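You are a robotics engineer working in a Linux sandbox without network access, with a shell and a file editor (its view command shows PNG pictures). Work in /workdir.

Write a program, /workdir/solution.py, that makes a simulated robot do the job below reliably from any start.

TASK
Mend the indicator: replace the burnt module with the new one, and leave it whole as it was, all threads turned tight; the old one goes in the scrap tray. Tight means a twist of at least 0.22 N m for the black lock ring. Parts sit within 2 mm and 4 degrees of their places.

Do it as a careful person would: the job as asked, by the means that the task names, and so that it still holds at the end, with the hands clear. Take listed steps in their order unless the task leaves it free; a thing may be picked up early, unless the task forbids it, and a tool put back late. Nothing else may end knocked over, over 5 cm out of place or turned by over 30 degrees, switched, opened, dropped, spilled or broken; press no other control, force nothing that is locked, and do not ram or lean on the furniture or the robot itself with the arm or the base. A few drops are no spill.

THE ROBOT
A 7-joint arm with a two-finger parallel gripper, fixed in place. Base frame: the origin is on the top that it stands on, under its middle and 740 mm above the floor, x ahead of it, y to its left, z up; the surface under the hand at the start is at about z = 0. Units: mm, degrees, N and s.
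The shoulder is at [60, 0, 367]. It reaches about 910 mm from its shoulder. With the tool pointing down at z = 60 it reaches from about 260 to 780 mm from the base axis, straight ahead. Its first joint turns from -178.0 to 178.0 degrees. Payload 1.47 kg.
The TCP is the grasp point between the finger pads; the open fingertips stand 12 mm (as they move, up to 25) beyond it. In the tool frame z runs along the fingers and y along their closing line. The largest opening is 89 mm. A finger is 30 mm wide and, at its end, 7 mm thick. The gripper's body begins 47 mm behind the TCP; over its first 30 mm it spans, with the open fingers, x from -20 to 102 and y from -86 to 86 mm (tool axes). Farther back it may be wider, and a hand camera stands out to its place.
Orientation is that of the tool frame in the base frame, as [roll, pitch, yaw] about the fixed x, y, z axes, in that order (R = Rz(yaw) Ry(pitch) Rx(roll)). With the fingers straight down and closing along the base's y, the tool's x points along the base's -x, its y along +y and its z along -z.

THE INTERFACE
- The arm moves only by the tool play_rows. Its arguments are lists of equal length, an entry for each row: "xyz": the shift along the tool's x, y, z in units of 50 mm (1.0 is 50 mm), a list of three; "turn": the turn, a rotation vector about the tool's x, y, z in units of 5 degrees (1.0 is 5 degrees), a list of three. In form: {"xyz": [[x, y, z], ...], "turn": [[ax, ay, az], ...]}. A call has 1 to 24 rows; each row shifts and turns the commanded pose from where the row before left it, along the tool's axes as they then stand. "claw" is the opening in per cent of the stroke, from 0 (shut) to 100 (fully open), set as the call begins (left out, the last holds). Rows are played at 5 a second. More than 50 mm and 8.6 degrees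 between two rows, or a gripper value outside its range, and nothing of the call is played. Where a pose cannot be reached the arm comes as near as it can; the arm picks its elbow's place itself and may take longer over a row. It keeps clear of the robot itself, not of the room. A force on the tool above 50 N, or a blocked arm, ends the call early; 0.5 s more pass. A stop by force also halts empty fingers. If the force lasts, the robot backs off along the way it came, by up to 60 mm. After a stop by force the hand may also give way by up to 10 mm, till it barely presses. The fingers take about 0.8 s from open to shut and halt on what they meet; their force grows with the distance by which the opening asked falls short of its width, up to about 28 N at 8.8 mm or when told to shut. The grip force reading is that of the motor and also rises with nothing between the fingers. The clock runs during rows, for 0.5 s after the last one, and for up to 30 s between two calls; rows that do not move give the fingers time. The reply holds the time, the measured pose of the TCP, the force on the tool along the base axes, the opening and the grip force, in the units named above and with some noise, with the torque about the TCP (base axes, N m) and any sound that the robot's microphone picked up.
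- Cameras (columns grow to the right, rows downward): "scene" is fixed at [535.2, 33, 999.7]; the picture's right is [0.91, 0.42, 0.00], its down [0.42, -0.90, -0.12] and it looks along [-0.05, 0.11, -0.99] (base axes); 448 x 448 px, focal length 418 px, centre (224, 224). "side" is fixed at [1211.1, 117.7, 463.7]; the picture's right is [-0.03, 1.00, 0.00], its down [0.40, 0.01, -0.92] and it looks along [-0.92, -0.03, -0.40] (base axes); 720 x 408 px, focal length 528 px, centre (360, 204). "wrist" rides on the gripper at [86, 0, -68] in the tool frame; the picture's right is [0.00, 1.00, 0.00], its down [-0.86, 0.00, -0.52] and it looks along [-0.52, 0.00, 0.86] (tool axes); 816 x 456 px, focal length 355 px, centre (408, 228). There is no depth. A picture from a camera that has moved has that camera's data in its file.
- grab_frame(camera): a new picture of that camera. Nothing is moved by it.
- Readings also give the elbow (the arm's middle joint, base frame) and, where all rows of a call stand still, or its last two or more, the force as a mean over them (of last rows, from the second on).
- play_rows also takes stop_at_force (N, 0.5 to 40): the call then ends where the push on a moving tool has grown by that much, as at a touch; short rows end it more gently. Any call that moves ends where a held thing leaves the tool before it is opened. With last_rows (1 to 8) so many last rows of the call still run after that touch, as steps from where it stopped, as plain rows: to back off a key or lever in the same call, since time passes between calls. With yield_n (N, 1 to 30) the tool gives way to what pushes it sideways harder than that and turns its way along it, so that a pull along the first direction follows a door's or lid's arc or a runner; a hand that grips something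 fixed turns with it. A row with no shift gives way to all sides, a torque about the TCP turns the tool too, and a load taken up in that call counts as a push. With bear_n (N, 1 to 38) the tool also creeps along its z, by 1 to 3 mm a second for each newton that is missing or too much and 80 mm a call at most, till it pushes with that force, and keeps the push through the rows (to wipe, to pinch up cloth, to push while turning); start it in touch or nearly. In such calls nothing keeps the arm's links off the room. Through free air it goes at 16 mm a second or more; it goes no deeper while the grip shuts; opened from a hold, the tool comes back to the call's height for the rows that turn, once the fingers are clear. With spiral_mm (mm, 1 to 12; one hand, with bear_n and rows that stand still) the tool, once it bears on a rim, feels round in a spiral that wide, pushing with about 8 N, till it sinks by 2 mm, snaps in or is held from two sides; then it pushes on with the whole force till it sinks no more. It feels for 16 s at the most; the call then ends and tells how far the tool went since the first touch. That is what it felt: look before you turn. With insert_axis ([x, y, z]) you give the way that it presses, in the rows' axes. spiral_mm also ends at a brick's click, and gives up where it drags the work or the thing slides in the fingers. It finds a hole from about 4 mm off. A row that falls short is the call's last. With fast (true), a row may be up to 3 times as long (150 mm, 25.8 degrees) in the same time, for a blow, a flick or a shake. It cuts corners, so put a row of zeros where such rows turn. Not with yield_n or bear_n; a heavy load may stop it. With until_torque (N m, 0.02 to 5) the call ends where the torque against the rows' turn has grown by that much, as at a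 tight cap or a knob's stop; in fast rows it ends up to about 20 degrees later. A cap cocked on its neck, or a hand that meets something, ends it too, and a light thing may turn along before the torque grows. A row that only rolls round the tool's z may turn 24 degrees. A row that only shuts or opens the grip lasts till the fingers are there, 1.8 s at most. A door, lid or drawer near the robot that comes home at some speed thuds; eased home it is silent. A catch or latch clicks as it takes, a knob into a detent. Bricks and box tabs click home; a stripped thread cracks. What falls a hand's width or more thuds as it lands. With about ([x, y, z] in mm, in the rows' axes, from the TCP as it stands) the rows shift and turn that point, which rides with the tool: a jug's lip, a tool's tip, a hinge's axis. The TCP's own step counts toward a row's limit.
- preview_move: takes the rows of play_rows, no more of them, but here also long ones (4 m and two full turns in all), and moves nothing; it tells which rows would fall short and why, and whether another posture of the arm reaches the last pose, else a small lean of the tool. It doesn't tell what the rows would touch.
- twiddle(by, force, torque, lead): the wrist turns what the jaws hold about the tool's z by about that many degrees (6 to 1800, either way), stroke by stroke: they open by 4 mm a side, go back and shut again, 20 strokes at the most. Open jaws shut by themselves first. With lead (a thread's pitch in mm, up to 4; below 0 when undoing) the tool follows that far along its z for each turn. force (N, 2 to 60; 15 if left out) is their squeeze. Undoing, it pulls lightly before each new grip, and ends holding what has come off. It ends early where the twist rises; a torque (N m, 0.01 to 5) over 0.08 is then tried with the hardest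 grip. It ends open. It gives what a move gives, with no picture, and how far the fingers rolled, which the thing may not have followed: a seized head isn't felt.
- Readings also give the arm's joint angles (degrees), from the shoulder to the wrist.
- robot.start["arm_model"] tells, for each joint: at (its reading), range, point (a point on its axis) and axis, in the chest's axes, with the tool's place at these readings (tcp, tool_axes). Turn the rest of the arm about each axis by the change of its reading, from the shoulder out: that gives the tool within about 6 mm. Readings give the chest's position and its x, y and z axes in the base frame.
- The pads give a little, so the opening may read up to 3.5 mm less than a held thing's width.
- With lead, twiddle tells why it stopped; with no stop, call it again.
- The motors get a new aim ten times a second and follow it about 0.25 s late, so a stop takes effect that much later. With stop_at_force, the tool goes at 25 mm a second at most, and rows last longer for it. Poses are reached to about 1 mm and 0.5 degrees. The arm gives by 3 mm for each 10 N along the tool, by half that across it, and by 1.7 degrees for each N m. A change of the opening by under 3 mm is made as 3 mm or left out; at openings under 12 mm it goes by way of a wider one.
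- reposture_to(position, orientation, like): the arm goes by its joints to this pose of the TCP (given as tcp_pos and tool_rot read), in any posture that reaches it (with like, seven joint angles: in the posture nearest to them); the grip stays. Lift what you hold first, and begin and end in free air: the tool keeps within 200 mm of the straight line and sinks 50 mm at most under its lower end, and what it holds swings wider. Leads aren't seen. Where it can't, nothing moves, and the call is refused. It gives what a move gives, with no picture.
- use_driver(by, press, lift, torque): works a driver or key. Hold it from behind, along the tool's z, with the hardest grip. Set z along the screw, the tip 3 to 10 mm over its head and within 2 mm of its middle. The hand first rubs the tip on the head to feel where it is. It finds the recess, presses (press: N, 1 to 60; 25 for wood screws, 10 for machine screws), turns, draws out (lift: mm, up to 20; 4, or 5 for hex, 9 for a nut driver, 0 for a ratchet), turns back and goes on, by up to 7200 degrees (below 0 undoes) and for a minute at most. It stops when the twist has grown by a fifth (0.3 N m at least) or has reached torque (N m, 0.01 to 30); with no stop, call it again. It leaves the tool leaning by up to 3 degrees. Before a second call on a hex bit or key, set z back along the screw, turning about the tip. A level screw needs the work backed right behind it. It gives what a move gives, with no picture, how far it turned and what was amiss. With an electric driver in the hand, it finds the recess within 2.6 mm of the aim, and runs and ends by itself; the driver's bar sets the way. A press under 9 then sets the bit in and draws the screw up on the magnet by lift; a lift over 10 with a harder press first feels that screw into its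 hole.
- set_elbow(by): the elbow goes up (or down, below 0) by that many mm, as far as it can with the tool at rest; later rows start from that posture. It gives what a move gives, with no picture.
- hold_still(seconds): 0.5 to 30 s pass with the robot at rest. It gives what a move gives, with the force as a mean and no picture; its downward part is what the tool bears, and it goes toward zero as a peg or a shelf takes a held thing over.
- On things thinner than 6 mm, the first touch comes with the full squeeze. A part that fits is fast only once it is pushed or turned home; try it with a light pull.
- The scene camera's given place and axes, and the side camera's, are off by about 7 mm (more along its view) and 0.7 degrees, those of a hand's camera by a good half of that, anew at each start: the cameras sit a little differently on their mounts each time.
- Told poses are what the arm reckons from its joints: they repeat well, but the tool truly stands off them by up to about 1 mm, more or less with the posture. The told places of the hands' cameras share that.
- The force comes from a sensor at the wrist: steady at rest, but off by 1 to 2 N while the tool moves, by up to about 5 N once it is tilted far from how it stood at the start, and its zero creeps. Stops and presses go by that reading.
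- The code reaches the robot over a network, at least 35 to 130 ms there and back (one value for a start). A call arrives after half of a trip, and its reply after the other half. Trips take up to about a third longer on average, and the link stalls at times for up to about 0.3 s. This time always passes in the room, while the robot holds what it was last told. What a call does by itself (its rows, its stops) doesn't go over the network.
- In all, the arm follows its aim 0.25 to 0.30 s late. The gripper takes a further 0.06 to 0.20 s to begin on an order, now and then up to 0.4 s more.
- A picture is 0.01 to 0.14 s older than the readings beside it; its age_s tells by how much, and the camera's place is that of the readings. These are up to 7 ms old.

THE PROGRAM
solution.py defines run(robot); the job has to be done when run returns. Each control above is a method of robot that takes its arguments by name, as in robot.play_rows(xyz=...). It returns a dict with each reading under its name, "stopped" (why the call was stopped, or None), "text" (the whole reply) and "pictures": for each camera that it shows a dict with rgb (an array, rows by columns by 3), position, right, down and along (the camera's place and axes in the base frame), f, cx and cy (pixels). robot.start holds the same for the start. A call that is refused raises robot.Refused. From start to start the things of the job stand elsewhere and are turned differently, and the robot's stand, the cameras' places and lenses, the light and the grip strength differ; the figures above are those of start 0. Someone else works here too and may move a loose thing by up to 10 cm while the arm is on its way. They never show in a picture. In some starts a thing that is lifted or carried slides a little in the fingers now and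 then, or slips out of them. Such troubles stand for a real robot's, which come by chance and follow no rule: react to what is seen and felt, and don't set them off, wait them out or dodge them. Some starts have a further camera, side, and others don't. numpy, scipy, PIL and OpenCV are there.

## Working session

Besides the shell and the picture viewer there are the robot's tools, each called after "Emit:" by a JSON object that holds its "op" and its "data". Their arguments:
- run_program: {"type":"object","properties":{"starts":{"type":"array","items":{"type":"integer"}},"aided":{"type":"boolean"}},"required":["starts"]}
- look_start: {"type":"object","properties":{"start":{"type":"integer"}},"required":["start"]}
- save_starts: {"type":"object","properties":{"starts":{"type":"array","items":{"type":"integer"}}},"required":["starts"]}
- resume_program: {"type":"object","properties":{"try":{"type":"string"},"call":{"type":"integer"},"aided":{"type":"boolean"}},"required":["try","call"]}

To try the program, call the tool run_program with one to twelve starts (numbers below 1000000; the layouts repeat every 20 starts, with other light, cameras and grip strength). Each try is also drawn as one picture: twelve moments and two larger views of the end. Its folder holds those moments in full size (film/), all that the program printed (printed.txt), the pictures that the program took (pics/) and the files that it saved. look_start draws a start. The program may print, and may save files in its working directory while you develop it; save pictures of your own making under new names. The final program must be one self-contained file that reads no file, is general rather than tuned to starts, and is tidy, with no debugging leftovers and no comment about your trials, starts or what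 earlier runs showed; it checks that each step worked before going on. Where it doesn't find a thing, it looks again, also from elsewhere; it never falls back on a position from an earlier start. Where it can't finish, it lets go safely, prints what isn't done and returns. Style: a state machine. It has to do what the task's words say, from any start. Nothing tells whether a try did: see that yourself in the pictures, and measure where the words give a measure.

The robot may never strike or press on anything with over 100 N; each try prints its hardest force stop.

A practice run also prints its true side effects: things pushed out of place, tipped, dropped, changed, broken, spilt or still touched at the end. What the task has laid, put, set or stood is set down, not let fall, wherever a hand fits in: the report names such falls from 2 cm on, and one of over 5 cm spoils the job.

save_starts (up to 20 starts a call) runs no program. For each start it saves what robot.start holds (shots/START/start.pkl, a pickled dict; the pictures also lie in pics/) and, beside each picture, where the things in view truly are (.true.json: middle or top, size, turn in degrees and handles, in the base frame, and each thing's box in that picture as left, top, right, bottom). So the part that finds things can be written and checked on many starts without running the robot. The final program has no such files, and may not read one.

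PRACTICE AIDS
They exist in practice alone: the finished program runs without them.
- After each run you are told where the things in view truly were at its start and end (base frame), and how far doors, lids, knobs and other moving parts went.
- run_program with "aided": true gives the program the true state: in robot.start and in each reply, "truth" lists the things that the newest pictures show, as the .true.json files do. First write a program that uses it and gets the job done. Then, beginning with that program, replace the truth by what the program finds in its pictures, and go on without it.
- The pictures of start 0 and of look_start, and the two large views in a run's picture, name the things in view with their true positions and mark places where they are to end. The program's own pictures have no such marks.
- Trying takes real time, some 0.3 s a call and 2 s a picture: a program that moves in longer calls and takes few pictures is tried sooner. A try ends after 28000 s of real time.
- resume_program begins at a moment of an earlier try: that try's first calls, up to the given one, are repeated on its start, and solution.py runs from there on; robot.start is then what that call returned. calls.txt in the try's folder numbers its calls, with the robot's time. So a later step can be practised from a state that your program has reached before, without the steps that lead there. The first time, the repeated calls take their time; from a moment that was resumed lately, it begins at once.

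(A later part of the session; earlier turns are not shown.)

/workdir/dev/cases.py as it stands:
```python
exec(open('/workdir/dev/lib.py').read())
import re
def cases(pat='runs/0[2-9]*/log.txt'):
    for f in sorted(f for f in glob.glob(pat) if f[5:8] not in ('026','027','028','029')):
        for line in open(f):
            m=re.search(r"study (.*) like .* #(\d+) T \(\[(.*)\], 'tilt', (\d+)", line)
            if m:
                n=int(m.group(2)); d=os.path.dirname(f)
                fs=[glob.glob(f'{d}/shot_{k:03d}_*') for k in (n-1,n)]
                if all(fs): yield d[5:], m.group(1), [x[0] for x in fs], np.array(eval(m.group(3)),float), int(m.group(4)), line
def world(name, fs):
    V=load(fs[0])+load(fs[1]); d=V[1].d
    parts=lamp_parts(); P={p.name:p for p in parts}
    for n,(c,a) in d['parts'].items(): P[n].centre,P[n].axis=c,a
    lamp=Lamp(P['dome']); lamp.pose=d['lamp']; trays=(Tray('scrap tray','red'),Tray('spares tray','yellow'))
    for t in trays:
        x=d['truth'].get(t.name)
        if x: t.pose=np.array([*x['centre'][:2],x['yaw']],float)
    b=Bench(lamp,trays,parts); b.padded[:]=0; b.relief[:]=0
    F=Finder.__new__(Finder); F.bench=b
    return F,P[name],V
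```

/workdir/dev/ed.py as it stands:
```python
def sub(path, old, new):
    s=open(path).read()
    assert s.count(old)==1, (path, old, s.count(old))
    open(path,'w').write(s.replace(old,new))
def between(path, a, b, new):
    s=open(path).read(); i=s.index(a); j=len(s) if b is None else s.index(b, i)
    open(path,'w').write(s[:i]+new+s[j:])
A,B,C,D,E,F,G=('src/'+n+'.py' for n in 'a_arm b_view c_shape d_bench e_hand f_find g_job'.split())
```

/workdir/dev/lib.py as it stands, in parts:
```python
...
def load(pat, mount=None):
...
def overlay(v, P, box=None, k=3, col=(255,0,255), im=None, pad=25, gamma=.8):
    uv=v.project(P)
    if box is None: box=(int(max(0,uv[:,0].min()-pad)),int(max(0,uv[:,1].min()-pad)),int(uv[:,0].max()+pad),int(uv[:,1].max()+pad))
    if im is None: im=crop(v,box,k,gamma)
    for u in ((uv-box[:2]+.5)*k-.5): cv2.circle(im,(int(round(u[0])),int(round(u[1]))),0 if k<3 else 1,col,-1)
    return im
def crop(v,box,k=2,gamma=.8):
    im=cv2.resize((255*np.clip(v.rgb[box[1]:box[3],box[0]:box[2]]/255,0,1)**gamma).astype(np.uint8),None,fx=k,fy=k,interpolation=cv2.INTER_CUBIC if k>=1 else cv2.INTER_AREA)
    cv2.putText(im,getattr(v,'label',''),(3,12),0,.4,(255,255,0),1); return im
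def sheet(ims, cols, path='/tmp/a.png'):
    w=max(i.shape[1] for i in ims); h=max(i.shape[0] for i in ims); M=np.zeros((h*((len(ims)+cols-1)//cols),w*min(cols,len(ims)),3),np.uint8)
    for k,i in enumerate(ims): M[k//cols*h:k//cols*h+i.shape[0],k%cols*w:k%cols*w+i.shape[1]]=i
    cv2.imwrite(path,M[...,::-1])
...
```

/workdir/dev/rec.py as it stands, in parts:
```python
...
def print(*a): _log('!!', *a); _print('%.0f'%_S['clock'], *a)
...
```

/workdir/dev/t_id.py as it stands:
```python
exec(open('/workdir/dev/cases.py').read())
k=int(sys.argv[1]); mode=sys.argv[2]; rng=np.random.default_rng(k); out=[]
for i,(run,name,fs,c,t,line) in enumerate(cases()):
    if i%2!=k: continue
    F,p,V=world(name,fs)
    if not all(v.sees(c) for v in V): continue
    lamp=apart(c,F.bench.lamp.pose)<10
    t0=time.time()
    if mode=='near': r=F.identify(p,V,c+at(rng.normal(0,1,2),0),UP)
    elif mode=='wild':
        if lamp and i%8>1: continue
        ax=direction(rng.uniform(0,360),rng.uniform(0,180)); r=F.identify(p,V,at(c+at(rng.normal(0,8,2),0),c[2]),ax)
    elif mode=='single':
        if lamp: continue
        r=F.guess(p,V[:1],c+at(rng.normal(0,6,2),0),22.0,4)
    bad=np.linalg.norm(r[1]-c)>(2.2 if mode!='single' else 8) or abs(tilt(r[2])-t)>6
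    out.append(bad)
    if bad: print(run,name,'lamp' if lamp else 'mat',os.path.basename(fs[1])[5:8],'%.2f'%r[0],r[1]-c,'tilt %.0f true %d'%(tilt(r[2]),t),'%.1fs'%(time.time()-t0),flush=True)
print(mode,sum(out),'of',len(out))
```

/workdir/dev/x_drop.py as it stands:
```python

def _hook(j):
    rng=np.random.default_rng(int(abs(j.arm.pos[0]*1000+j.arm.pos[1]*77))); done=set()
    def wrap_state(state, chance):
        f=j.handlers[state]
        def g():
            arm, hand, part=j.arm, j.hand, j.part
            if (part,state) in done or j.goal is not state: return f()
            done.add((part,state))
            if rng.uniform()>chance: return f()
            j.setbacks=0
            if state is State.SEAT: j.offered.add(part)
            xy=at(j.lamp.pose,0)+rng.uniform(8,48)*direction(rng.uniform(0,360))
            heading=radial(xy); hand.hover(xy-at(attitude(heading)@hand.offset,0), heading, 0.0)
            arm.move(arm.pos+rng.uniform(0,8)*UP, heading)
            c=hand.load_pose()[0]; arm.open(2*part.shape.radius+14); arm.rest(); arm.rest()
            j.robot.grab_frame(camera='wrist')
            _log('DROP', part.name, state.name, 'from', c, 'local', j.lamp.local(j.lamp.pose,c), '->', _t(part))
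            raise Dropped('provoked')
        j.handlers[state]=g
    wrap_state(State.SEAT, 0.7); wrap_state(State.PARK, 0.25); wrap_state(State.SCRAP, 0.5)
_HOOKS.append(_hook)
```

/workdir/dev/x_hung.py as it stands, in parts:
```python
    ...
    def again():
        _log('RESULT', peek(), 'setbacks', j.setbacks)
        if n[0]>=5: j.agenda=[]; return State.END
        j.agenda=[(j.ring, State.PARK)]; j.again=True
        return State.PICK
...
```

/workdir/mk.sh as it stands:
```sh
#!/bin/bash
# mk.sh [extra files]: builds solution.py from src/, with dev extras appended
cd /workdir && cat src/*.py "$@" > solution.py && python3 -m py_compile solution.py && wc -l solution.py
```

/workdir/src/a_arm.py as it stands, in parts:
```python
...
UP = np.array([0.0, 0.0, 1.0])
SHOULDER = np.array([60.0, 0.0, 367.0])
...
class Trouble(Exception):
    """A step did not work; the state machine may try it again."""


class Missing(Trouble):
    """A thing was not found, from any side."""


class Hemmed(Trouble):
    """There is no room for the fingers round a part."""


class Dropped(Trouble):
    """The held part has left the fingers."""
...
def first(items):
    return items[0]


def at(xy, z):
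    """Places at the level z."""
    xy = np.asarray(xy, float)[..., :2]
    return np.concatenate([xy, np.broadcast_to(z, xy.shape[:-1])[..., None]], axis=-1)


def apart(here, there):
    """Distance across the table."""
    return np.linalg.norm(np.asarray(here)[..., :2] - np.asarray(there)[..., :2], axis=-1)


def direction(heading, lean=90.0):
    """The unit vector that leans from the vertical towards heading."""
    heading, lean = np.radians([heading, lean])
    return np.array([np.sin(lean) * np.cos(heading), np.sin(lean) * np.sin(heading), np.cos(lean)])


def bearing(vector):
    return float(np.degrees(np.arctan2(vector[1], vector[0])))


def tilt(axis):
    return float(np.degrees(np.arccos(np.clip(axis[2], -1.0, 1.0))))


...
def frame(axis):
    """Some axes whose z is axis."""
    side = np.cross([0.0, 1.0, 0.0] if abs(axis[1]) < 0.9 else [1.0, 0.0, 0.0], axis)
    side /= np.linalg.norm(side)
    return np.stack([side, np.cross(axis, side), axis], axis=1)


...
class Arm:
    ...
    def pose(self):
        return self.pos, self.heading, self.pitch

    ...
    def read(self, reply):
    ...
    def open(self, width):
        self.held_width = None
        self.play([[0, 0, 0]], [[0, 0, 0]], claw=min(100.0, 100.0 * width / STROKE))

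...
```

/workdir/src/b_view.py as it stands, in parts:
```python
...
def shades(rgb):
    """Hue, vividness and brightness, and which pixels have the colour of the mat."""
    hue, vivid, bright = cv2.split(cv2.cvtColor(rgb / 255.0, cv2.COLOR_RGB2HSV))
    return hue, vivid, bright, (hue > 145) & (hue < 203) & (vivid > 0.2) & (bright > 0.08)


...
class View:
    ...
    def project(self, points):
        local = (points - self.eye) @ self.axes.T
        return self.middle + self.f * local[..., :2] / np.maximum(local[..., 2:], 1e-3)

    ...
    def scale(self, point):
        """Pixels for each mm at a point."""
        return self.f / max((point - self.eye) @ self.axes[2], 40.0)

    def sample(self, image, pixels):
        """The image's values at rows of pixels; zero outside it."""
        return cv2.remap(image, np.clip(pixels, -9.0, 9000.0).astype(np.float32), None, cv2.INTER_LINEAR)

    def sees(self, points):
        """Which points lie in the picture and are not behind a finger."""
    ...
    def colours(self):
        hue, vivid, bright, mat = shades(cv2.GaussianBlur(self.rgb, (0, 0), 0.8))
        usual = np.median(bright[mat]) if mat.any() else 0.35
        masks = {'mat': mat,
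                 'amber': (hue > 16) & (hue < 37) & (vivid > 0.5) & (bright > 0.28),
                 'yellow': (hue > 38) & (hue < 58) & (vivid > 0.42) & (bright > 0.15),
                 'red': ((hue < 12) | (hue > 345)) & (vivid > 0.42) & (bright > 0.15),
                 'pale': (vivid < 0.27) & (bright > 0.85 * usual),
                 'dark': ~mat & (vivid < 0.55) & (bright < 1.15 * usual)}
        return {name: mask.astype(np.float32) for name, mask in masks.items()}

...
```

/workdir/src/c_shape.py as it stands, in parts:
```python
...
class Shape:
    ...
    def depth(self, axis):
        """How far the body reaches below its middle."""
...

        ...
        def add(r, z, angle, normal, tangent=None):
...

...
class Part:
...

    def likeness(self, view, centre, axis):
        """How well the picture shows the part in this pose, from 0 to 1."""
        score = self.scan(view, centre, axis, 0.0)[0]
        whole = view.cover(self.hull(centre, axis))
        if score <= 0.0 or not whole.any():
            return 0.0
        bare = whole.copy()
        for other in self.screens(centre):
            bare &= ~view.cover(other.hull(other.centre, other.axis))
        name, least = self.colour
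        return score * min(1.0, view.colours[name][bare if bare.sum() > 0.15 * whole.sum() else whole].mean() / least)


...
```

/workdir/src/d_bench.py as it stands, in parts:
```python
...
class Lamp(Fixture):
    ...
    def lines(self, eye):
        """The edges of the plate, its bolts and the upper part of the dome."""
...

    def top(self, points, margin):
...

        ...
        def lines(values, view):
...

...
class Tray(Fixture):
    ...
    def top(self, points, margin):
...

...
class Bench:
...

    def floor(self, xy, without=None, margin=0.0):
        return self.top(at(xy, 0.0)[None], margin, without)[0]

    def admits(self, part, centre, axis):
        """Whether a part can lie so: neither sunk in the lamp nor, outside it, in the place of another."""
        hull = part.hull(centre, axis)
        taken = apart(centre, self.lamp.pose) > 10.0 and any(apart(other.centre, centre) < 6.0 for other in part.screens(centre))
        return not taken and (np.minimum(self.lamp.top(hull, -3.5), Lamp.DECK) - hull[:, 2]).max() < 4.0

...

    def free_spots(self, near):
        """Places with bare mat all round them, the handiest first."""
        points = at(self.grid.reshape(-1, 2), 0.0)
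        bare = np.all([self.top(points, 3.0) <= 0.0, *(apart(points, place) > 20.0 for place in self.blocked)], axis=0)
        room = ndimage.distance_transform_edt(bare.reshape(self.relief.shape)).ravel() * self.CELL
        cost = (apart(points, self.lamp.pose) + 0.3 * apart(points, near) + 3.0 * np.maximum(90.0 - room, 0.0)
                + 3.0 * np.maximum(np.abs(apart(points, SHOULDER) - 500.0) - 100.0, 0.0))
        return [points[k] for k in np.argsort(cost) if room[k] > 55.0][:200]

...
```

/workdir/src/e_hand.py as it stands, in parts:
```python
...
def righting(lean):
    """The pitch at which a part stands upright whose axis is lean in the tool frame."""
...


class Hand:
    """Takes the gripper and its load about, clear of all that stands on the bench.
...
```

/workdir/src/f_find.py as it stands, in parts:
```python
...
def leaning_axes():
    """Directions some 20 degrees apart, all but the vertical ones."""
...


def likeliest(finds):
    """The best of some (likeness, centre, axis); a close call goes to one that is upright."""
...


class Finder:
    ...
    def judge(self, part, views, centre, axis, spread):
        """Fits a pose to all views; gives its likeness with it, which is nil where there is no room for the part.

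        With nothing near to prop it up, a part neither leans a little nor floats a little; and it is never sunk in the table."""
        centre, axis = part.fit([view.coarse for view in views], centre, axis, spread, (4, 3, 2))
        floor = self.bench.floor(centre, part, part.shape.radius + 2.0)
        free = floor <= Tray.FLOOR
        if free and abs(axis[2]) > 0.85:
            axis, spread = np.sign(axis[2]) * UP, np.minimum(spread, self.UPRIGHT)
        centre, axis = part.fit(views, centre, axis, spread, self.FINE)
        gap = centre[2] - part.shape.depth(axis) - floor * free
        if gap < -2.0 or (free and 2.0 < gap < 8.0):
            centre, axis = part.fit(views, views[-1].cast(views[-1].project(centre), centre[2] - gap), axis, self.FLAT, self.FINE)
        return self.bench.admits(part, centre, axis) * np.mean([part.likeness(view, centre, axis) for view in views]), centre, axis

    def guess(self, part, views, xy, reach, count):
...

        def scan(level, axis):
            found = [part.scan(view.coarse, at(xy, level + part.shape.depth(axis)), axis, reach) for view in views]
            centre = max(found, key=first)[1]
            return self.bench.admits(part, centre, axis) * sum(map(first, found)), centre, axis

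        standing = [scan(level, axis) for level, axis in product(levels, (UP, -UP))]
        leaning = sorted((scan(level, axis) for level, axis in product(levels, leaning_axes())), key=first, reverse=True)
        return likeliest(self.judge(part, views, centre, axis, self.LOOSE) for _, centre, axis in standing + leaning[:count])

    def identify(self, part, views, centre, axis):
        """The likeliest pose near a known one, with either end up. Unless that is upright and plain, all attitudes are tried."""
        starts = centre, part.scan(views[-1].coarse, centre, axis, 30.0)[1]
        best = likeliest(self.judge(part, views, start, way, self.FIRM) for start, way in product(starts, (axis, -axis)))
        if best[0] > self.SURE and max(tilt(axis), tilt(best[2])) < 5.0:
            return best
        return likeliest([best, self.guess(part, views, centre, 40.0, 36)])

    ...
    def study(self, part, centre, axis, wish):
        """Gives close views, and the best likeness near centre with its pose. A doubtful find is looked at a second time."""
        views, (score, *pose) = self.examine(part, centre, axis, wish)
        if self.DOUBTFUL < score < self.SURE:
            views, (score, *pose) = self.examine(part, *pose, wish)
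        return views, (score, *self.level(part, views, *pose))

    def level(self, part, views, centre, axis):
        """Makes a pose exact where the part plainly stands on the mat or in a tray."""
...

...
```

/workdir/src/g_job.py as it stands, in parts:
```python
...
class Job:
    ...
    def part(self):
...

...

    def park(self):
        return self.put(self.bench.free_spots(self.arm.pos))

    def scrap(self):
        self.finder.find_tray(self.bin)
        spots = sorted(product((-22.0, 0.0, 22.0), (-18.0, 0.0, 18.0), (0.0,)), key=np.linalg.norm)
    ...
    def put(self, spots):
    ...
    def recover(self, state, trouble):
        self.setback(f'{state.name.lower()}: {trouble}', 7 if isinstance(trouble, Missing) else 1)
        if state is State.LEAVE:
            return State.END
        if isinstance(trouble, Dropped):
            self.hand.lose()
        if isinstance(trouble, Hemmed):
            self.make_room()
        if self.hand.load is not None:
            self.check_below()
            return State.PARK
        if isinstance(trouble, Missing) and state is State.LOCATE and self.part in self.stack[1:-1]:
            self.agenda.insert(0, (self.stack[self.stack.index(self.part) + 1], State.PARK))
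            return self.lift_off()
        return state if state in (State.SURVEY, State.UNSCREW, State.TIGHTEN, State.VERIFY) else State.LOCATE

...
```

View /tmp/a.png

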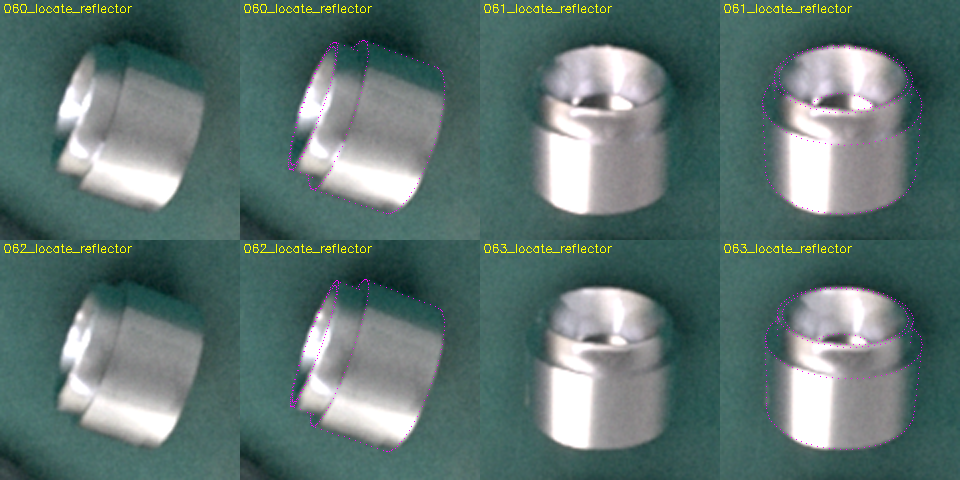

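```bash
cd /workdir; python3 - <<'E'
exec(open('dev/ed.py').read())
sub(F, '''        """Gives close views, and the best likeness near centre with its pose. A doubtful find is looked at a second time."""
''','''        """Gives close views, and the best likeness near centre with its pose. A doubtful find is looked at a second time.

        One in the open counts for more, since nothing else there could pass for it."""
''')
sub(F, "        return views, (score, *self.level(part, views, *pose))", "        return views, (score + 0.1 * self.bench.in_the_open(part, pose[0]), *self.level(part, views, *pose))")
sub(F, """        floor = self.bench.floor(centre, part, part.shape.radius + 2.0)
        free = floor <= Tray.FLOOR
""", """        free = self.bench.in_the_open(part, centre)
        floor = self.bench.floor(centre, part) * free
""")
sub(F, "part.shape.depth(axis) - floor * free", "part.shape.depth(axis) - floor")
sub(D, '''    def floor(self, xy, without=None, margin=0.0):
        return self.top(at(xy, 0.0)[None], margin, without)[0]
''', '''    def floor(self, xy, without=None, margin=0.0):
        return self.top(at(xy, 0.0)[None], margin, without)[0]

    def in_the_open(self, part, xy):
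        """Whether a part at xy has nothing next to it."""
        return self.floor(xy, part, part.shape.radius + 2.0) <= Tray.FLOOR
''')
sub(D, '''    def free_spots(self, near):
        """Places with bare mat all round them, the handiest first."""''', '''    def free_spots(self, near, ample=90.0):
        """Places with bare mat all round them, the handiest first; ample is as much of it as is of use."""''')
sub(D, "np.maximum(90.0 - room, 0.0)", "np.maximum(ample - room, 0.0)")
sub(G, '''    def park(self):
        return self.put(self.bench.free_spots(self.arm.pos))
''', '''    def park(self):
        """Sets the load aside. One that has yet to be turned over gets room for the hand to lean."""
        overturned = abs(righting(self.hand.lean)) > self.hand.PITCHES[1]
        return self.put(self.bench.free_spots(self.arm.pos, 170.0 if overturned else 90.0))
''')
E
./mk.sh dev/rec.py dev/x_drop.py; sed -n '/DROP lock ring/,$p' runs/036_start249/log.txt | grep -E "DROP|study|!!" | sed 's/-> \[[^]]*\] #/#/' | cut -c1-165 | head -16; grep -B7 "shut at 0" runs/036_start247/log.txt | cut -c1-190
```

```text
1647 solution.py
 709.6 DROP lock ring SEAT from [284.48 441.82 115.  ] local [ -8.96  -5.34 115.  ] -> ([283.0, 446.0, 73.0], 'tilt', 38, 'yaw', 66.0)
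 709.6 !! seat: provoked
 719.3   study lock ring like 0.06/0.63 n56 raw [278.46 448.72  67.45] tilt 30.5 #75 T ([283.0, 446.0, 73.0], 'tilt', 38, 'yaw', 66.0)
 739.7   study lock ring like 0.46/0.60 n56 raw [278.43 448.91  56.6 ] tilt 16.9 #77 T ([283.0, 446.0, 73.0], 'tilt', 38, 'yaw', 66.0)
 786.1   study lock ring like 0.01/0.15 n42 raw [335.46 255.74  28.43] tilt 53.3 #81 T ([283.0, 446.0, 73.0], 'tilt', 38, 'yaw', 66.0)
 839.1   study lock ring like 0.00/0.10 n42 raw [266.24 660.03  29.57] tilt 72.8 #89 T ([283.0, 446.0, 73.0], 'tilt', 38, 'yaw', 66.0)
 920.2   study lock ring like 0.22/0.74 n4 raw [145.01 455.32   8.5 ] tilt 0.0 #98 T ([146.0, 455.0, 8.0], 'tilt', 0, 'yaw', 55.0)
 930.3   study dome like 0.92/0.93 n4 raw [277.24 451.08  66.21] tilt 0.4 #100 T ([278.0, 450.0, 65.0], 'tilt', 0, 'yaw', -93.0)
 972.5   study diffuser like 0.76/0.76 n4 raw [277.93 450.91  70.89] tilt 0.2 #105 T ([279.0, 450.0, 70.0], 'tilt', 0, 'yaw', -29.0)
 982.4   study dome like 0.95/0.95 n4 raw [160.5  569.85  22.29] tilt 0.0 #107 T ([161.0, 570.0, 21.0], 'tilt', 0, 'yaw', -103.0)
1023.1   study dome like 0.93/0.93 n4 raw [278.72 451.01  65.84] tilt 0.2 #111 T ([279.0, 450.0, 65.0], 'tilt', 0, 'yaw', -93.0)
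1034.2   study lock ring like 0.00/0.16 n42 raw [129.97 401.61  30.69] tilt 104.8 #113 T ([123.0, 364.0, 8.0], 'tilt', 0, 'yaw', 53.0)
1052.0   study lock ring like 0.68/0.68 n4 raw [122.57 364.54   8.66] tilt 0.0 #115 T ([123.0, 364.0, 8.0], 'tilt', 0, 'yaw', 53.0)
1096.9   study lock ring like 0.77/0.77 n4 raw [279.28 450.7   48.62] tilt 1.4 #119 T ([280.0, 450.0, 48.0], 'tilt', 0, 'yaw', 40.0)
1199.0   study lock ring like 0.78/0.78 n4 raw [279.46 450.49  43.38] tilt 1.5 #121 T ([280.0, 450.0, 43.0], 'tilt', 0, 'yaw', -158.0)
1207.6   study dome like 0.93/0.93 n4 raw [279.58 450.42  65.69] tilt 0.8 #123 T ([280.0, 450.0, 65.0], 'tilt', 0, 'yaw', -94.0)
 321.8   feel -13.8 True [500.1 119.8  75.9] p -0.0 [0.1, -0.3, 0.3] foot 44.3 off [ 0.17 -0.37]
 325.2 LOCATE newmodule q [ 17.  23.  -2. 132.   1.  26.  -1.]
 334.5   study new module like 0.91/0.91 n4 raw [500.69 120.29  51.46] tilt 3.6 -> [500.69 120.29  51.46] #32 T ([501.0, 120.0, 51.0], 'tilt', 0, 'yaw', -162.0)
 334.5 LOCATE reflector q [ 18.  19.  -2. 131.   1.  30.  -1.]
 342.9   study reflector like 0.85/0.85 n4 raw [499.86  10.75  12.14] tilt 0.0 -> [499.86  10.75  12.14] #34 T ([500.0, 10.0, 12.0], 'tilt', 0, 'yaw', -103.0)
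 342.9 PICK reflector q [-10.  23.  10. 134. -11.  23. -82.]
 349.1   feel -46.0 False [500.9  10.5  33.1] p -0.1 [0.5, -0.1, 0.1] 
 355.5 !! pick: the fingers shut at 0 mm
```

Emit:
{"op": "run_program", "data": {"starts": [241,254,240,258], "aided": true}}

```text
start 241: the program ran to its end; ended at 1194 s after 668 calls; force stops 0; side effects: none; picture: runs/037_start241/film.png
truly, at the start (base frame, mm): new module middle [191.0, -401.0, 11.0], turned 5.0 degrees; amber dome middle [400.0, -370.0, 65.0], turned 0.0 degrees; black lock ring middle [400.0, -370.0, 43.0], turned 0.0 degrees; scrap top [620.0, -280.0, 4.0], turned 0.0 degrees; leaflet middle [402.0, -104.0, 133.0], turned 1.0 degrees; scrap tray middle [620.0, -280.0, 10.0], turned 0.0 degrees; spares tray middle [191.0, -401.0, 10.0], turned 5.0 degrees
truly, at the end (base frame, mm): new module middle [400.0, -370.0, 51.0], turned 29.0 degrees; amber dome middle [400.0, -370.0, 65.0], turned 0.0 degrees; black lock ring middle [337.0, -294.0, 8.0], turned -58.0 degrees; burnt module middle [623.0, -281.0, 11.0], turned 26.0 degrees; scrap top [620.0, -280.0, 4.0], turned 0.0 degrees; leaflet middle [402.0, -104.0, 133.0], turned 1.0 degrees; spares tray middle [191.0, -401.0, 10.0], turned 5.0 degrees; scrap tray middle [620.0, -280.0, 10.0], turned 0.0 degrees
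355 seat: provoked
466 the reflector has to be taken again
534 seat: provoked
732 seat: provoked
827 pick: the fingers do not get at it
841 pick: the fingers do not get at it
856 pick: the fingers do not get at it
870 pick: the fingers do not get at it
884 pick: the fingers do not get at it
898 pick: the fingers do not get at it
912 pick: the fingers do not get at it
926 pick: the fingers do not get at it
941 pick: the fingers do not get at it
956 pick: the fingers do not get at it
970 pick: the fingers do not get at it
984 pick: the fingers do not get at it
999 pick: the fingers do not get at it
1013 pick: the fingers do not get at it
1027 pick: the fingers do not get at it
1042 pick: the fingers do not get at it
1056 pick: the fingers do not get at it
1071 pick: the fingers do not get at it
1085 pick: the fingers do not get at it
1099 pick: the fingers do not get at it
1113 pick: the fingers do not get at it
1128 pick: the fingers do not get at it
1142 pick: the fingers do not get at it
1156 pick: the fingers do not get at it
1170 pick: the fingers do not get at it
1185 pick: the fingers do not get at it
1194 not done: seat the lock ring
1194 not done: the lock ring is not seen to be home and tight

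start 254: the program ran to its end; ended at 1335 s after 785 calls; force stops 0; side effects: none; picture: runs/037_start254/film.png
truly, at the start (base frame, mm): new module middle [643.0, -61.0, 11.0], turned -158.0 degrees; amber dome middle [450.0, -80.0, 65.0], turned 180.0 degrees; black lock ring middle [450.0, -80.0, 43.0], turned 180.0 degrees; scrap top [230.0, -170.0, 4.0], turned 180.0 degrees; spares tray middle [643.0, -61.0, 10.0], turned -158.0 degrees
truly, at the end (base frame, mm): 
142 park: provoked
335 scrap: provoked
498 the new module has to be taken again
575 seat: provoked
708 the reflector has to be taken again
747 the reflector has to be taken again
792 the reflector has to be taken again
846 the reflector has to be taken again
907 the reflector has to be taken again
953 the reflector has to be taken again
988 the reflector has to be taken again
1050 the reflector has to be taken again
1099 the reflector has to be taken again
1134 the reflector has to be taken again
1134 pick: the fingers do not get at it
1168 pick: the fingers do not get at it
1179 pick: the fingers do not get at it
1190 pick: the fingers do not get at it
1202 pick: the fingers do not get at it
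1213 pick: the fingers do not get at it
1225 pick: the fingers do not get at it
1236 pick: the fingers do not get at it
1247 pick: the fingers do not get at it
1259 pick: the fingers do not get at it
1270 pick: the fingers do not get at it
1281 pick: the fingers do not get at it
1293 pick: the fingers do not get at it
1305 pick: the fingers do not get at it
1316 pick: the fingers do not get at it
1327 pick: the fingers do not get at it
1335 not done: seat the reflector
1335 not done: seat the diffuser
1335 not done: seat the dome
1335 not done: seat the lock ring
1335 not done: the lock ring is not seen to be home and tight

start 240: the program ran to its end; ended at 1134 s after 716 calls; force stops 0; side effects: none; picture: runs/037_start240/film.png
truly, at the start (base frame, mm): new module middle [682.0, 67.0, 11.0], turned -154.0 degrees; amber dome middle [450.0, 70.0, 65.0], turned 180.0 degrees; black lock ring middle [450.0, 70.0, 43.0], turned 180.0 degrees; scrap top [230.0, -20.0, 4.0], turned 180.0 degrees; leaflet middle [405.0, -258.0, 133.0], turned 172.0 degrees; spares tray middle [682.0, 67.0, 10.0], turned -154.0 degrees; scrap tray middle [230.0, -20.0, 10.0], turned 180.0 degrees
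truly, at the end (base frame, mm): new module middle [450.0, 70.0, 51.0], turned 131.0 degrees; amber dome middle [450.0, 70.0, 65.0], turned 179.0 degrees; black lock ring middle [450.0, 70.0, 43.0], turned 169.0 degrees; burnt module middle [250.0, -20.0, 11.0], turned 162.0 degrees; scrap top [230.0, -20.0, 4.0], turned 180.0 degrees; spares tray middle [682.0, 67.0, 10.0], turned -154.0 degrees; scrap tray middle [230.0, -20.0, 10.0], turned 180.0 degrees; leaflet middle [405.0, -258.0, 133.0], turned 172.0 degrees
316 seat: provoked
391 seat: provoked
512 the reflector has to be taken again
556 the reflector has to be taken again
666 seat: provoked
765 the dome does not land where it should
809 the dome has to be taken again
881 seat: provoked
1134 the indicator is mended

start 258: the program ran to its end; ended at 1653 s after 1023 calls; force stops 0; side effects: none; picture: runs/037_start258/film.png
truly, at the start (base frame, mm): new module middle [712.0, -27.0, 11.0], turned -152.0 degrees; amber dome middle [500.0, 70.0, 65.0], turned 180.0 degrees; black lock ring middle [500.0, 70.0, 43.0], turned 180.0 degrees; scrap top [280.0, -20.0, 4.0], turned 180.0 degrees; leaflet middle [511.0, -275.0, 133.0], turned -178.0 degrees; scrap tray middle [280.0, -20.0, 10.0], turned 180.0 degrees; spares tray middle [712.0, -27.0, 10.0], turned -152.0 degrees
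truly, at the end (base frame, mm): new module middle [500.0, 70.0, 51.0], turned 20.0 degrees; amber dome middle [501.0, 69.0, 65.0], turned 129.0 degrees; black lock ring middle [500.0, 70.0, 43.0], turned -54.0 degrees; burnt module middle [302.0, -21.0, 11.0], turned 166.0 degrees; scrap top [280.0, -20.0, 4.0], turned 180.0 degrees; spares tray middle [712.0, -27.0, 10.0], turned -152.0 degrees; scrap tray middle [280.0, -20.0, 10.0], turned 180.0 degrees; leaflet middle [511.0, -275.0, 133.0], turned -178.0 degrees
174 park: provoked
337 seat: provoked
416 the new module has to be taken again
458 the new module has to be taken again
513 the new module has to be taken again
556 the new module has to be taken again
598 the new module has to be taken again
642 the new module has to be taken again
670 park: it slipped out of the fingers
729 the new module has to be taken again
770 the new module has to be taken again
794 park: it slipped out of the fingers
874 the new module has to be taken again
939 seat: provoked
1052 seat: provoked
1153 the diffuser has to be taken again
1203 the diffuser has to be taken again
1332 seat: provoked
1450 the lock ring has to be taken again
1502 the lock ring has to be taken again
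1653 the indicator is mended
```

```bash
cd /workdir; ./mk.sh
```

```text
1548 solution.py
```

```bash
cd /workdir; f(){ grep -E "DROP|study $2|hold $2|feel -14|!! (park|pick)" | sed -E 's/like [^ ]* n[0-9]+ raw \[[^]]*\]//; s/d \[[^]]*\] tcp \[[^]]*\]//; s/#[0-9]+ //; s/ +/ /g' | cut -c1-130; }; sed -n '/DROP reflector SEAT/,$p' runs/037_start254/log.txt | f x reflector | head -34; echo; sed -n '/DROP new module/,/DROP reflector/p' runs/037_start258/log.txt | f x "new module" | head -32; echo; sed -n '/DROP lock ring/,$p' runs/037_start241/log.txt | f x "lock ring" | head -7
```

```text
 575.3 DROP reflector SEAT from [ 427.1 -122.26 79.5 ] local [-22.55 -41.39 79.5 ] -> None
 584.1 study reflector tilt 180.0 -> [ 409.22 -165.59 13.15] T None
 611.0 hold reflector [ 409.19 -165.5 13.15] h 17.1 p 50.0 w 35.2 T None
 626.6 feel -14.0 True [ 481.2 -182.6 36.2] p -30.0 [-1.1, 0.2, 0.3] foot 7.2
 637.9 study reflector tilt 90.9 -> [ 474.95 -192.36 18.35] T None
 662.2 study reflector tilt 88.8 -> [ 474.47 -193.15 17.83] T None
 687.8 hold reflector [ 474.39 -193.01 17.83] h 30.7 p -29.9 w 34.9 T None
 698.3 feel -14.0 True [ 488.3 -185.1 33.5] p -29.9 [-1.1, -0.1, 0.5] foot 5.6
 708.4 study reflector tilt 90.9 -> [ 480.82 -190.2 17.86] T None
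 726.6 hold reflector [ 481.01 -190.48 17.86] h 33.4 p -19.7 w 35.2 T None
 737.0 feel -14.0 True [ 487.9 -185.3 36.1] p -29.7 [-0.9, -0.2, 0.5] foot 7.6
 746.9 study reflector tilt 110.2 -> [ 473.36 -195.41 20.22] T None
 761.8 hold reflector [ 473.34 -195.38 20.22] h 33.3 p -30.1 w 34.9 T None
 771.8 feel -14.0 True [ 488.4 -185.3 39.9] p -30.0 [-0.9, -0.3, 0.5] foot 8.2
 781.5 study reflector tilt 121.0 -> [ 479.09 -193.6 18.25] T None
 792.4 study reflector tilt 116.5 -> [ 478.56 -193.81 19.52] T None
 816.5 hold reflector [ 478.49 -193.68 19.52] h 29.7 p -30.1 w 35.2 T None
 826.5 feel -14.0 True [ 488.6 -184.7 36.3] p -30.1 [-1.4, -0.4, 0.4] foot 7.6
 836.1 study reflector tilt 109.5 -> [ 481.06 -192.35 18.6 ] T None
 846.4 study reflector tilt 109.3 -> [ 481.1 -192.83 18.15] T None
 870.4 hold reflector [ 477.5 -194.72 18.15] h 28.4 p -30.1 w 35.2 T None
 886.5 feel -14.0 True [ 492.2 -181.7 33.8] p -30.2 [-1.2, -0.1, 0.5] foot 6.0
 896.4 study reflector tilt 109.0 -> [ 486.01 -189.86 18.53] T None
 906.6 study reflector tilt 117.2 -> [ 486.75 -189.26 19.43] T None
 931.7 hold reflector [ 486.65 -189.06 19.43] h 28.2 p -19.9 w 34.9 T None
 942.8 feel -14.0 True [ 488.7 -183.5 36.5] p -29.6 [-1.3, -0.4, 0.0] foot 7.5
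 952.7 study reflector tilt 90.0 -> [ 483.64 -183.55 18.78] T None
 968.3 hold reflector [ 483.82 -183.81 18.78] h 34.2 p -9.9 w 35.2 T None
 978.5 feel -14.0 True [ 488.2 -184.9 37.5] p -30.0 [-1.3, -0.5, 0.3] foot 9.7
 988.3 study reflector tilt 180.0 -> [ 453.15 -207.5 13.62] T None
1010.2 hold reflector [ 453.16 -207.5 13.62] h -87.1 p 40.0 w 35.2 T None
1026.5 feel -14.0 True [ 479.9 -183.4 36.4] p -30.2 [-1.6, 0.0, 0.6] foot 7.1
1050.0 study reflector tilt 115.8 -> [ 465.78 -189.99 19.35] T None
1076.3 hold reflector [ 465.83 -190.06 19.35] h 37.4 p -9.7 w 34.9 T None

 336.9 DROP new module SEAT from [523.15 77.72 73.91] local [23.36 7.65 73.91] -> ([554.0, 131.0, 11.0], 'tilt', 90, 'yaw', -3.0)
 346.2 study new module tilt 130.3 -> [522.07 134.18 66.16] T ([554.0, 131.0, 11.0], 'tilt', 90, 'yaw', -3.0)
 359.4 study new module tilt 92.2 -> [553.87 131.01 10.49] T ([554.0, 131.0, 11.0], 'tilt', 90, 'yaw', -3.0)
 377.6 hold new module [553.48 128.08 10.49] h 86.6 p -29.9 w 21.8 T ([555.0, 131.0, 11.0], 'tilt', 90, 'yaw', -4.0)
 394.6 feel -14.0 True [330.9 273.5 26.8] p 55.4 [0.0, -0.1, 0.2] foot 5.7
 415.8 study new module tilt 180.0 -> [348.13 279.09 6.14] T None
 427.8 hold new module [348.06 279.36 6.14] h 13.9 p -19.9 w 21.5 T ([349.0, 279.0, 7.0], 'tilt', 180, 'yaw', -156.0)
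 440.8 feel -14.0 True [343.8 258.4 26.8] p 55.3 [-0.2, 0.0, 0.3] foot 8.1
 458.2 study new module tilt 88.4 -> [348.96 275.76 11.03] T ([349.0, 276.0, 11.0], 'tilt', 90, 'yaw', -16.0)
 480.2 hold new module [348.89 275.78 11.03] h 74.6 p 50.4 w 21.5 T ([349.0, 276.0, 11.0], 'tilt', 90, 'yaw', -17.0)
 500.3 feel -14.0 True [403.5 238.7 29.2] p -30.1 [-0.1, 0.1, 0.2] foot 4.4
 512.7 study new module tilt 180.0 -> [391.04 229.8 6.39] T ([391.0, 230.0, 7.0], 'tilt', 180, 'yaw', -136.0)
 525.3 hold new module [388.6 227.21 6.39] h 34.6 p -20.0 w 21.5 T ([392.0, 230.0, 7.0], 'tilt', 180, 'yaw', -136.0)
 538.7 feel -14.0 True [343.7 260.2 26.8] p 54.8 [-0.1, 0.3, 0.3] foot 3.7
 555.8 study new module tilt 88.4 -> [347.54 277. 11.1 ] T ([348.0, 277.0, 11.0], 'tilt', 90, 'yaw', -16.0)
 570.8 hold new module [347.17 277.1 11.09] h 75.1 p 50.0 w 21.5 T ([348.0, 277.0, 11.0], 'tilt', 90, 'yaw', -16.0)
 585.9 feel -14.0 True [402.9 238.4 29.4] p -30.2 [0.3, 0.0, 1.4] foot 4.7
 598.0 study new module tilt 180.0 -> [391.7 230.75 6.75] T ([392.0, 231.0, 7.0], 'tilt', 180, 'yaw', -134.0)
 611.7 hold new module [391.71 230.73 6.75] h 35.0 p -20.2 w 21.5 T ([392.0, 231.0, 7.0], 'tilt', 180, 'yaw', -134.0)
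 624.6 feel -14.0 True [343.5 260. 26.9] p 54.9 [0.1, 0.4, 0.1] foot 7.7
 641.6 study new module tilt 88.4 -> [348.54 276.81 11.36] T ([349.0, 277.0, 11.0], 'tilt', 90, 'yaw', -16.0)
 658.0 hold new module [348.29 276.87 11.36] h 75.0 p 50.3 w 21.5 T ([349.0, 277.0, 11.0], 'tilt', 90, 'yaw', -16.0)
 670.3 !! park: it slipped out of the fingers
 679.1 study new module tilt 180.0 -> [408.04 225.43 6.7 ] T ([408.0, 226.0, 7.0], 'tilt', 180, 'yaw', -135.0)
 694.7 hold new module [406.81 222.4 6.7 ] h 74.0 p -20.0 w 21.8 T ([408.0, 226.0, 7.0], 'tilt', 180, 'yaw', -134.0)
 707.6 feel -14.0 True [343.7 259.7 27. ] p 55.0 [0.2, 0.7, -0.3] foot 4.6
 728.9 study new module tilt 87.5 -> [342.89 278.03 11.36] T ([343.0, 278.0, 11.0], 'tilt', 90, 'yaw', 167.0)
 742.8 hold new module [343.24 277.95 11.36] h 77.8 p 50.3 w 21.8 T ([344.0, 278.0, 11.0], 'tilt', 90, 'yaw', 167.0)
 758.2 feel -14.0 True [401.4 237.9 29.4] p -29.9 [-0.2, 0.3, 0.6] foot 4.8
 770.5 study new module tilt 180.0 -> [390.21 229.55 6.77] T ([390.0, 229.0, 7.0], 'tilt', 180, 'yaw', -156.0)
 783.4 hold new module [388.42 228.93 6.77] h 34.9 p -20.2 w 21.5 T ([390.0, 230.0, 7.0], 'tilt', 180, 'yaw', -156.0)
 794.4 !! park: it slipped out of the fingers

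 731.6 DROP lock ring SEAT from [ 385.99 -346.89 114.5 ] local [-13.75 22.57 114.5 ] -> ([337.0, -294.0, 8.0], 'tilt', 180, 'yaw',
 741.9 study lock ring tilt 153.3 -> [ 403.53 -369.02 63.03] T ([337.0, -294.0, 8.0], 'tilt', 180, 'yaw', -58.0)
 777.0 study lock ring tilt 6.5 -> [ 398.47 -369.38 48.88] T ([337.0, -294.0, 8.0], 'tilt', 180, 'yaw', -58.0)
 803.9 study lock ring tilt 178.9 -> [ 336.16 -293.71 7.87] T ([337.0, -294.0, 8.0], 'tilt', 180, 'yaw', -58.0)
 827.1 study lock ring tilt 179.3 -> [ 336.27 -293.65 7.93] T ([337.0, -294.0, 8.0], 'tilt', 180, 'yaw', -58.0)
 827.1 !! pick: the fingers do not get at it
 841.4 study lock ring tilt 178.6 -> [ 336.34 -293.66 7.9 ] T ([337.0, -294.0, 8.0], 'tilt', 180, 'yaw', -58.0)
```

```bash
cd /workdir; grep -E "study new module" runs/037_start258/log.txt | grep "tilt 8[78]\.\|tilt 92" | sed -E 's/raw.*#/#/' | cut -c1-70; cat > /tmp/v.py <<'E'
exec(open('/workdir/dev/cases.py').read())
ims=[]
for run,name,fs,c,t,line in cases('runs/037_start258/log.txt'):
    if name!='new module' or t!=90 or len(ims)>=8: continue
    F,p,V=world(name,fs)
    if not all(v.sees(c) for v in V) or V[1].scale(c)<1.8: continue
    R=sorted((F.judge(p,V,c,direction(h,90),F.LOOSE) for h in range(0,360,30)),key=first,reverse=True)
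    b=R[0]; o=F.judge(p,V,b[1],-b[2],F.FIRM); print(V[1].label,'%.2f h %.0f'%(b[0],bearing(b[2])),'flipped %.2f'%o[0], 'cam h',[round(bearing(v.eye-c)) for v in V])
    for v in V:
        P=b[1]+p.lines(v,b[1],frame(b[2]))[0]@frame(b[2]).T; u=v.project(c).astype(int); ims.append(overlay(v,P,(u[0]-45,u[1]-45,u[0]+45,u[1]+45),3))
sheet(ims,4)
V=load('runs/037_start254/shot_06[89]*')+load('runs/037_start254/shot_00[23]*')
a=cv2.imread('/tmp/a.png'); sheet([crop(v,(0,0,816,456),.66) for v in V[1:3]],2,'/tmp/b.png'); b=cv2.imread('/tmp/b.png')
M=np.zeros((a.shape[0]+b.shape[0],max(a.shape[1],b.shape[1]),3),np.uint8); M[:a.shape[0],:a.shape[1]]=a; M[a.shape[0]:,:b.shape[1]]=b; cv2.imwrite('/tmp/a.png',M)
E
python3 /tmp/v.py
```

```text
 359.4   study new module like 0.00/0.63 n54 #35 T ([554.0, 131.0, 11.
 458.2   study new module like 0.16/0.81 n42 #43 T ([349.0, 276.0, 11.
 555.8   study new module like 0.15/0.78 n42 #51 T ([348.0, 277.0, 11.
 641.6   study new module like 0.16/0.80 n42 #59 T ([349.0, 277.0, 11.
 728.9   study new module like 0.04/0.77 n42 #66 T ([343.0, 278.0, 11.
033_locate_newmodule 0.83 h 87 flipped 0.83 cam h [-83, -34]
035_locate_newmodule 0.66 h -94 flipped 0.62 cam h [103, 22]
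043_locate_newmodule 0.81 h -105 flipped 0.80 cam h [8, 76]
051_locate_newmodule 0.79 h -105 flipped 0.77 cam h [8, 76]
```

View /tmp/a.png

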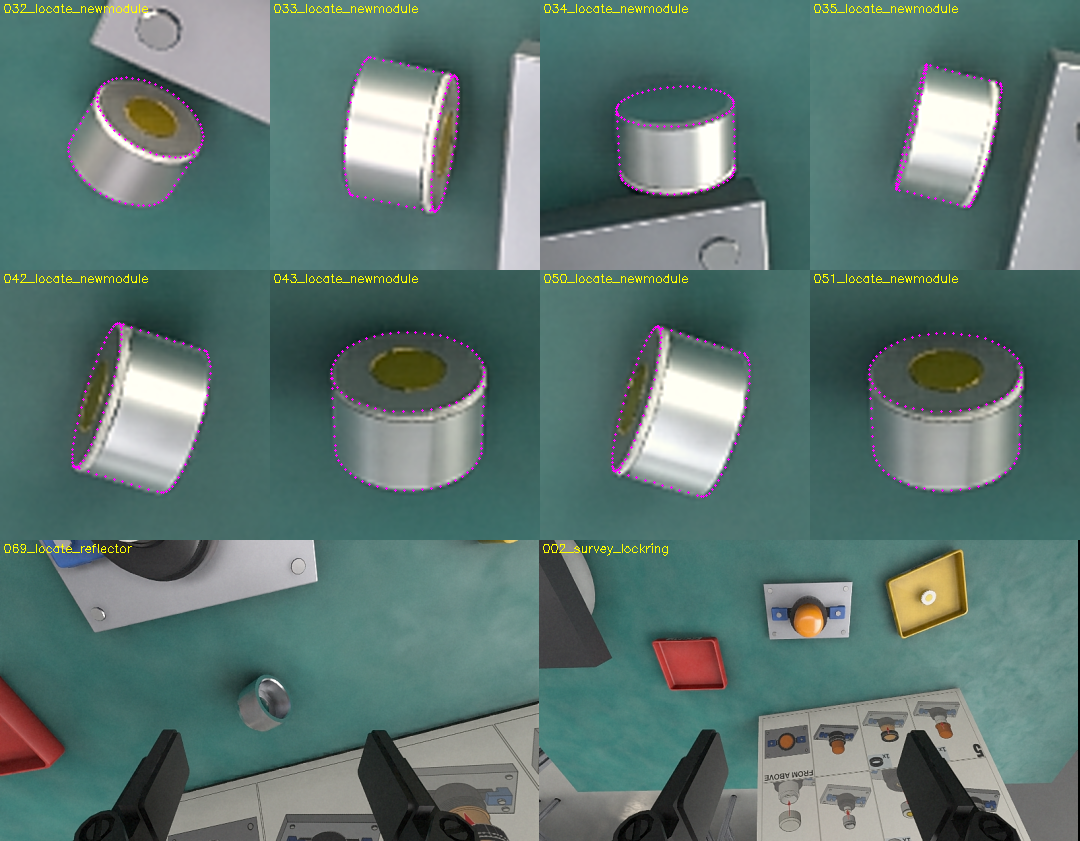

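```bash
cd /workdir; python3 - <<'E'
exec(open('dev/ed.py').read())
sub(C, '''        name, least = self.colour
        return score * min(''', '''        if self.shape.marks and self.marked_foot(view, centre, axis):
            score *= 0.7
        name, least = self.colour
        return score * min(''')
sub(C, '''    def likeness(self, view, centre, axis):''', '''    def marked_foot(self, view, centre, axis):
        """Whether the yellow mark that belongs on its top shows on what this pose takes for its foot."""
        foot = centre - self.shape.height / 2 * axis
        return (view.eye - foot) @ axis < 0.0 and view.sample(view.colours['yellow'], view.project(foot)[None, None])[0, 0] > 0.5

    def likeness(self, view, centre, axis):''')
sub(B, "'yellow': (hue > 38) & (hue < 58)", "'yellow': (hue > 38) & (hue < 66)")
sub(D, '''    def free_spots(self, near, ample=90.0):
        """Places with bare mat all round them, the handiest first; ample is as much of it as is of use."""''', '''    def free_spots(self, near, roomy=False):
        """Places with bare mat all round them: the handiest first, or the roomiest."""''')
sub(D, '''3.0 * np.maximum(ample - room, 0.0)
                + 3.0 * np.maximum(np.abs(apart(points, SHOULDER) - 500.0) - 100.0, 0.0))''', '''3.0 * np.maximum(90.0 - room, 0.0)
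                + 3.0 * np.maximum(np.abs(apart(points, SHOULDER) - 500.0) - 100.0, 0.0) - 8.0 * roomy * np.minimum(room, 140.0))''')
sub(G, '''        overturned = abs(righting(self.hand.lean)) > self.hand.PITCHES[1]
        return self.put(self.bench.free_spots(self.arm.pos, 170.0 if overturned else 90.0))
''', '''        needed = righting(self.hand.lean)
        return self.put(self.bench.free_spots(self.arm.pos, roomy=abs(needed - np.clip(needed, *Hand.PITCHES)) > 20.0))
''')
sub(A, '''    """A step did not work; the state machine may try it again."""
''', '''    """A step did not work; the state machine may try it again, at the cost of so much of its patience."""

    cost = 1
''')
sub(A, '''    """A thing was not found, from any side."""
''', '''    """A thing was not found, from any side."""

    cost = 7
''')
sub(A, '''    """There is no room for the fingers round a part."""
''', '''    """There is no room for the fingers round a part."""

    cost = 3
''')
sub(G, "7 if isinstance(trouble, Missing) else 1)", "getattr(trouble, 'cost', 1))")
E
cat > /tmp/v.py <<'E'
exec(open('/workdir/dev/cases.py').read())
for run,name,fs,c,t,line in cases('runs/037_start258/log.txt'):
    if name!='new module': continue
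    F,p,V=world(name,fs)
    if not all(v.sees(c) for v in V) or V[1].scale(c)<1.8: continue
    b=F.identify(p,V,c,UP); top=b[1]+6.7*b[2]
    print(V[1].label[:3],'%.2f h %.0f tilt %.0f true %d'%(b[0],bearing(b[2]),tilt(b[2]),t),[np.round(v.sample(cv2.merge(shades(v.rgb)[:3]),v.project(top)[None,None])[0,0],2) for v in V if (v.eye-top)@b[2]>0])
E
python3 /tmp/v.py
```

```text
030 0.87 h -14 tilt 0 true 0 [array([45.71,  0.87,  0.89], dtype=float32), array([44.81,  0.81,  0.9 ], dtype=float32)]
033 0.48 h 128 tilt 143 true 90 []
035 0.47 h 89 tilt 95 true 90 [array([173.73,   0.49,   0.3 ], dtype=float32)]
043 0.80 h 75 tilt 92 true 90 [array([62.49,  0.63,  0.22], dtype=float32), array([60.36,  0.87,  0.2 ], dtype=float32)]
047 0.93 h -161 tilt 180 true 180 []
051 0.78 h 75 tilt 92 true 90 [array([68.41,  0.53,  0.26], dtype=float32), array([61.32,  0.85,  0.21], dtype=float32)]
055 0.92 h 174 tilt 180 true 180 []
059 0.79 h 75 tilt 92 true 90 [array([61.2 ,  0.61,  0.23], dtype=float32), array([59.74,  0.89,  0.2 ], dtype=float32)]
062 0.90 h -80 tilt 180 true 180 []
066 0.77 h 77 tilt 92 true 90 [array([66.66,  0.57,  0.24], dtype=float32), array([60.65,  0.87,  0.19], dtype=float32)]
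070 0.87 h -79 tilt 180 true 180 []
074 0.88 h 118 tilt 91 true 90 [array([54.73,  0.84,  0.28], dtype=float32), array([80.34,  0.07,  0.49], dtype=float32)]
078 0.86 h 34 tilt 0 true 0 [array([46.84,  0.83,  0.67], dtype=float32), array([46.14,  0.74,  0.84], dtype=float32)]
082 0.93 h 8 tilt 3 true 0 [array([45.3 ,  0.86,  0.93], dtype=float32), array([46.05,  0.8 ,  0.94], dtype=float32)]
092 0.94 h -6 tilt 3 true 0 [array([45.17,  0.86,  0.88], dtype=float32), array([46.37,  0.8 ,  0.97], dtype=float32)]
```

```bash
cd /workdir; python3 - <<'E'
exec(open('dev/ed.py').read())
sub(B, "(hue > 38) & (hue < 66)", "(hue > 38) & (hue < 75)")
between(F, "        def scan(level, axis):", "    def identify(", '''        def scan(level, axis):
            found = [part.scan(view.coarse, at(xy, level + part.shape.depth(axis)), axis, reach) for view in views]
            centre, accord = max(found, key=first)[1], 1.0 - min(apart(found[0][1], found[-1][1]), 20.0) / 60.0
            return self.bench.admits(part, centre, axis) * accord * sum(map(first, found)), centre, axis

        standing = [scan(level, axis) for level, axis in product(levels, (UP, -UP))]
        leaning = sorted((scan(level, axis) for level, axis in product(levels, leaning_axes())), key=first, reverse=True)
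        finds = [self.judge(part, views, centre, axis, self.LOOSE) for _, centre, axis in standing + leaning[:count]]
        flipped = [self.judge(part, views, centre, -axis, self.FIRM) for _, centre, axis in sorted(finds, key=first)[-3:]]
        return likeliest(finds + flipped)

''')
E
cat > dev/t_lie.py <<'E'
exec(open('/workdir/dev/cases.py').read())
k=int(sys.argv[1]); seen=set(); i=0; res=[]
for run,name,fs,c,t,line in cases('runs/03[5-7]*/log.txt'):
    key=(run,name,tuple(c))
    if t<15 or key in seen: continue
    F,p,V=world(name,fs)
    if not all(v.sees(c) and v.scale(c)>1.6 for v in V) or p.centre is None: continue
    seen.add(key); i+=1
    if i%2!=k: continue
    r=F.identify(p,V,c+(3,-4,0),UP); ok=np.linalg.norm(r[1]-c)<3 and abs(tilt(r[2])-t)<8; res.append(ok)
    if not ok or r[0]<.5: print(run,name,V[1].label[:3],'%.2f'%r[0],r[1]-c,'tilt %.0f true %d'%(tilt(r[2]),t),flush=True)
print(sum(res),'of',len(res))
E
(timeout 560 python3 dev/t_lie.py 0 > /tmp/t0 &  timeout 560 python3 dev/t_lie.py 1 > /tmp/t1; wait); cat /tmp/t0 /tmp/t1
```

```text
036_start241 reflector 061 0.49 [-0.22  0.36  0.14] tilt 90 true 90
036_start254 reflector 048 0.33 [-2.29 -3.07 -5.  ] tilt 0 true 20
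26 of 27
035_start247 dome 049 0.37 [ 3.26 -1.69  8.  ] tilt 0 true 96
036_start254 burnt module 032 0.92 [-0.37 -0.19  0.28] tilt 0 true 180
25 of 27
```

```bash
cd /workdir; sed -i "s/enumerate(cases())/enumerate(cases('runs\/03[0-2]*\/log.txt'))/" dev/t_id.py; (timeout 550 python3 dev/t_id.py 0 near > /tmp/t0 &  timeout 550 python3 dev/t_id.py 1 near > /tmp/t1; wait); cat /tmp/t0 /tmp/t1 | cut -c1-140 | tail; rm -rf old/src8; cp -r src old/src8; ./mk.sh; grep -c "_log\|_HOOKS" solution.py
```

```text
near 0 of 168
near 0 of 167
1563 solution.py
0
```

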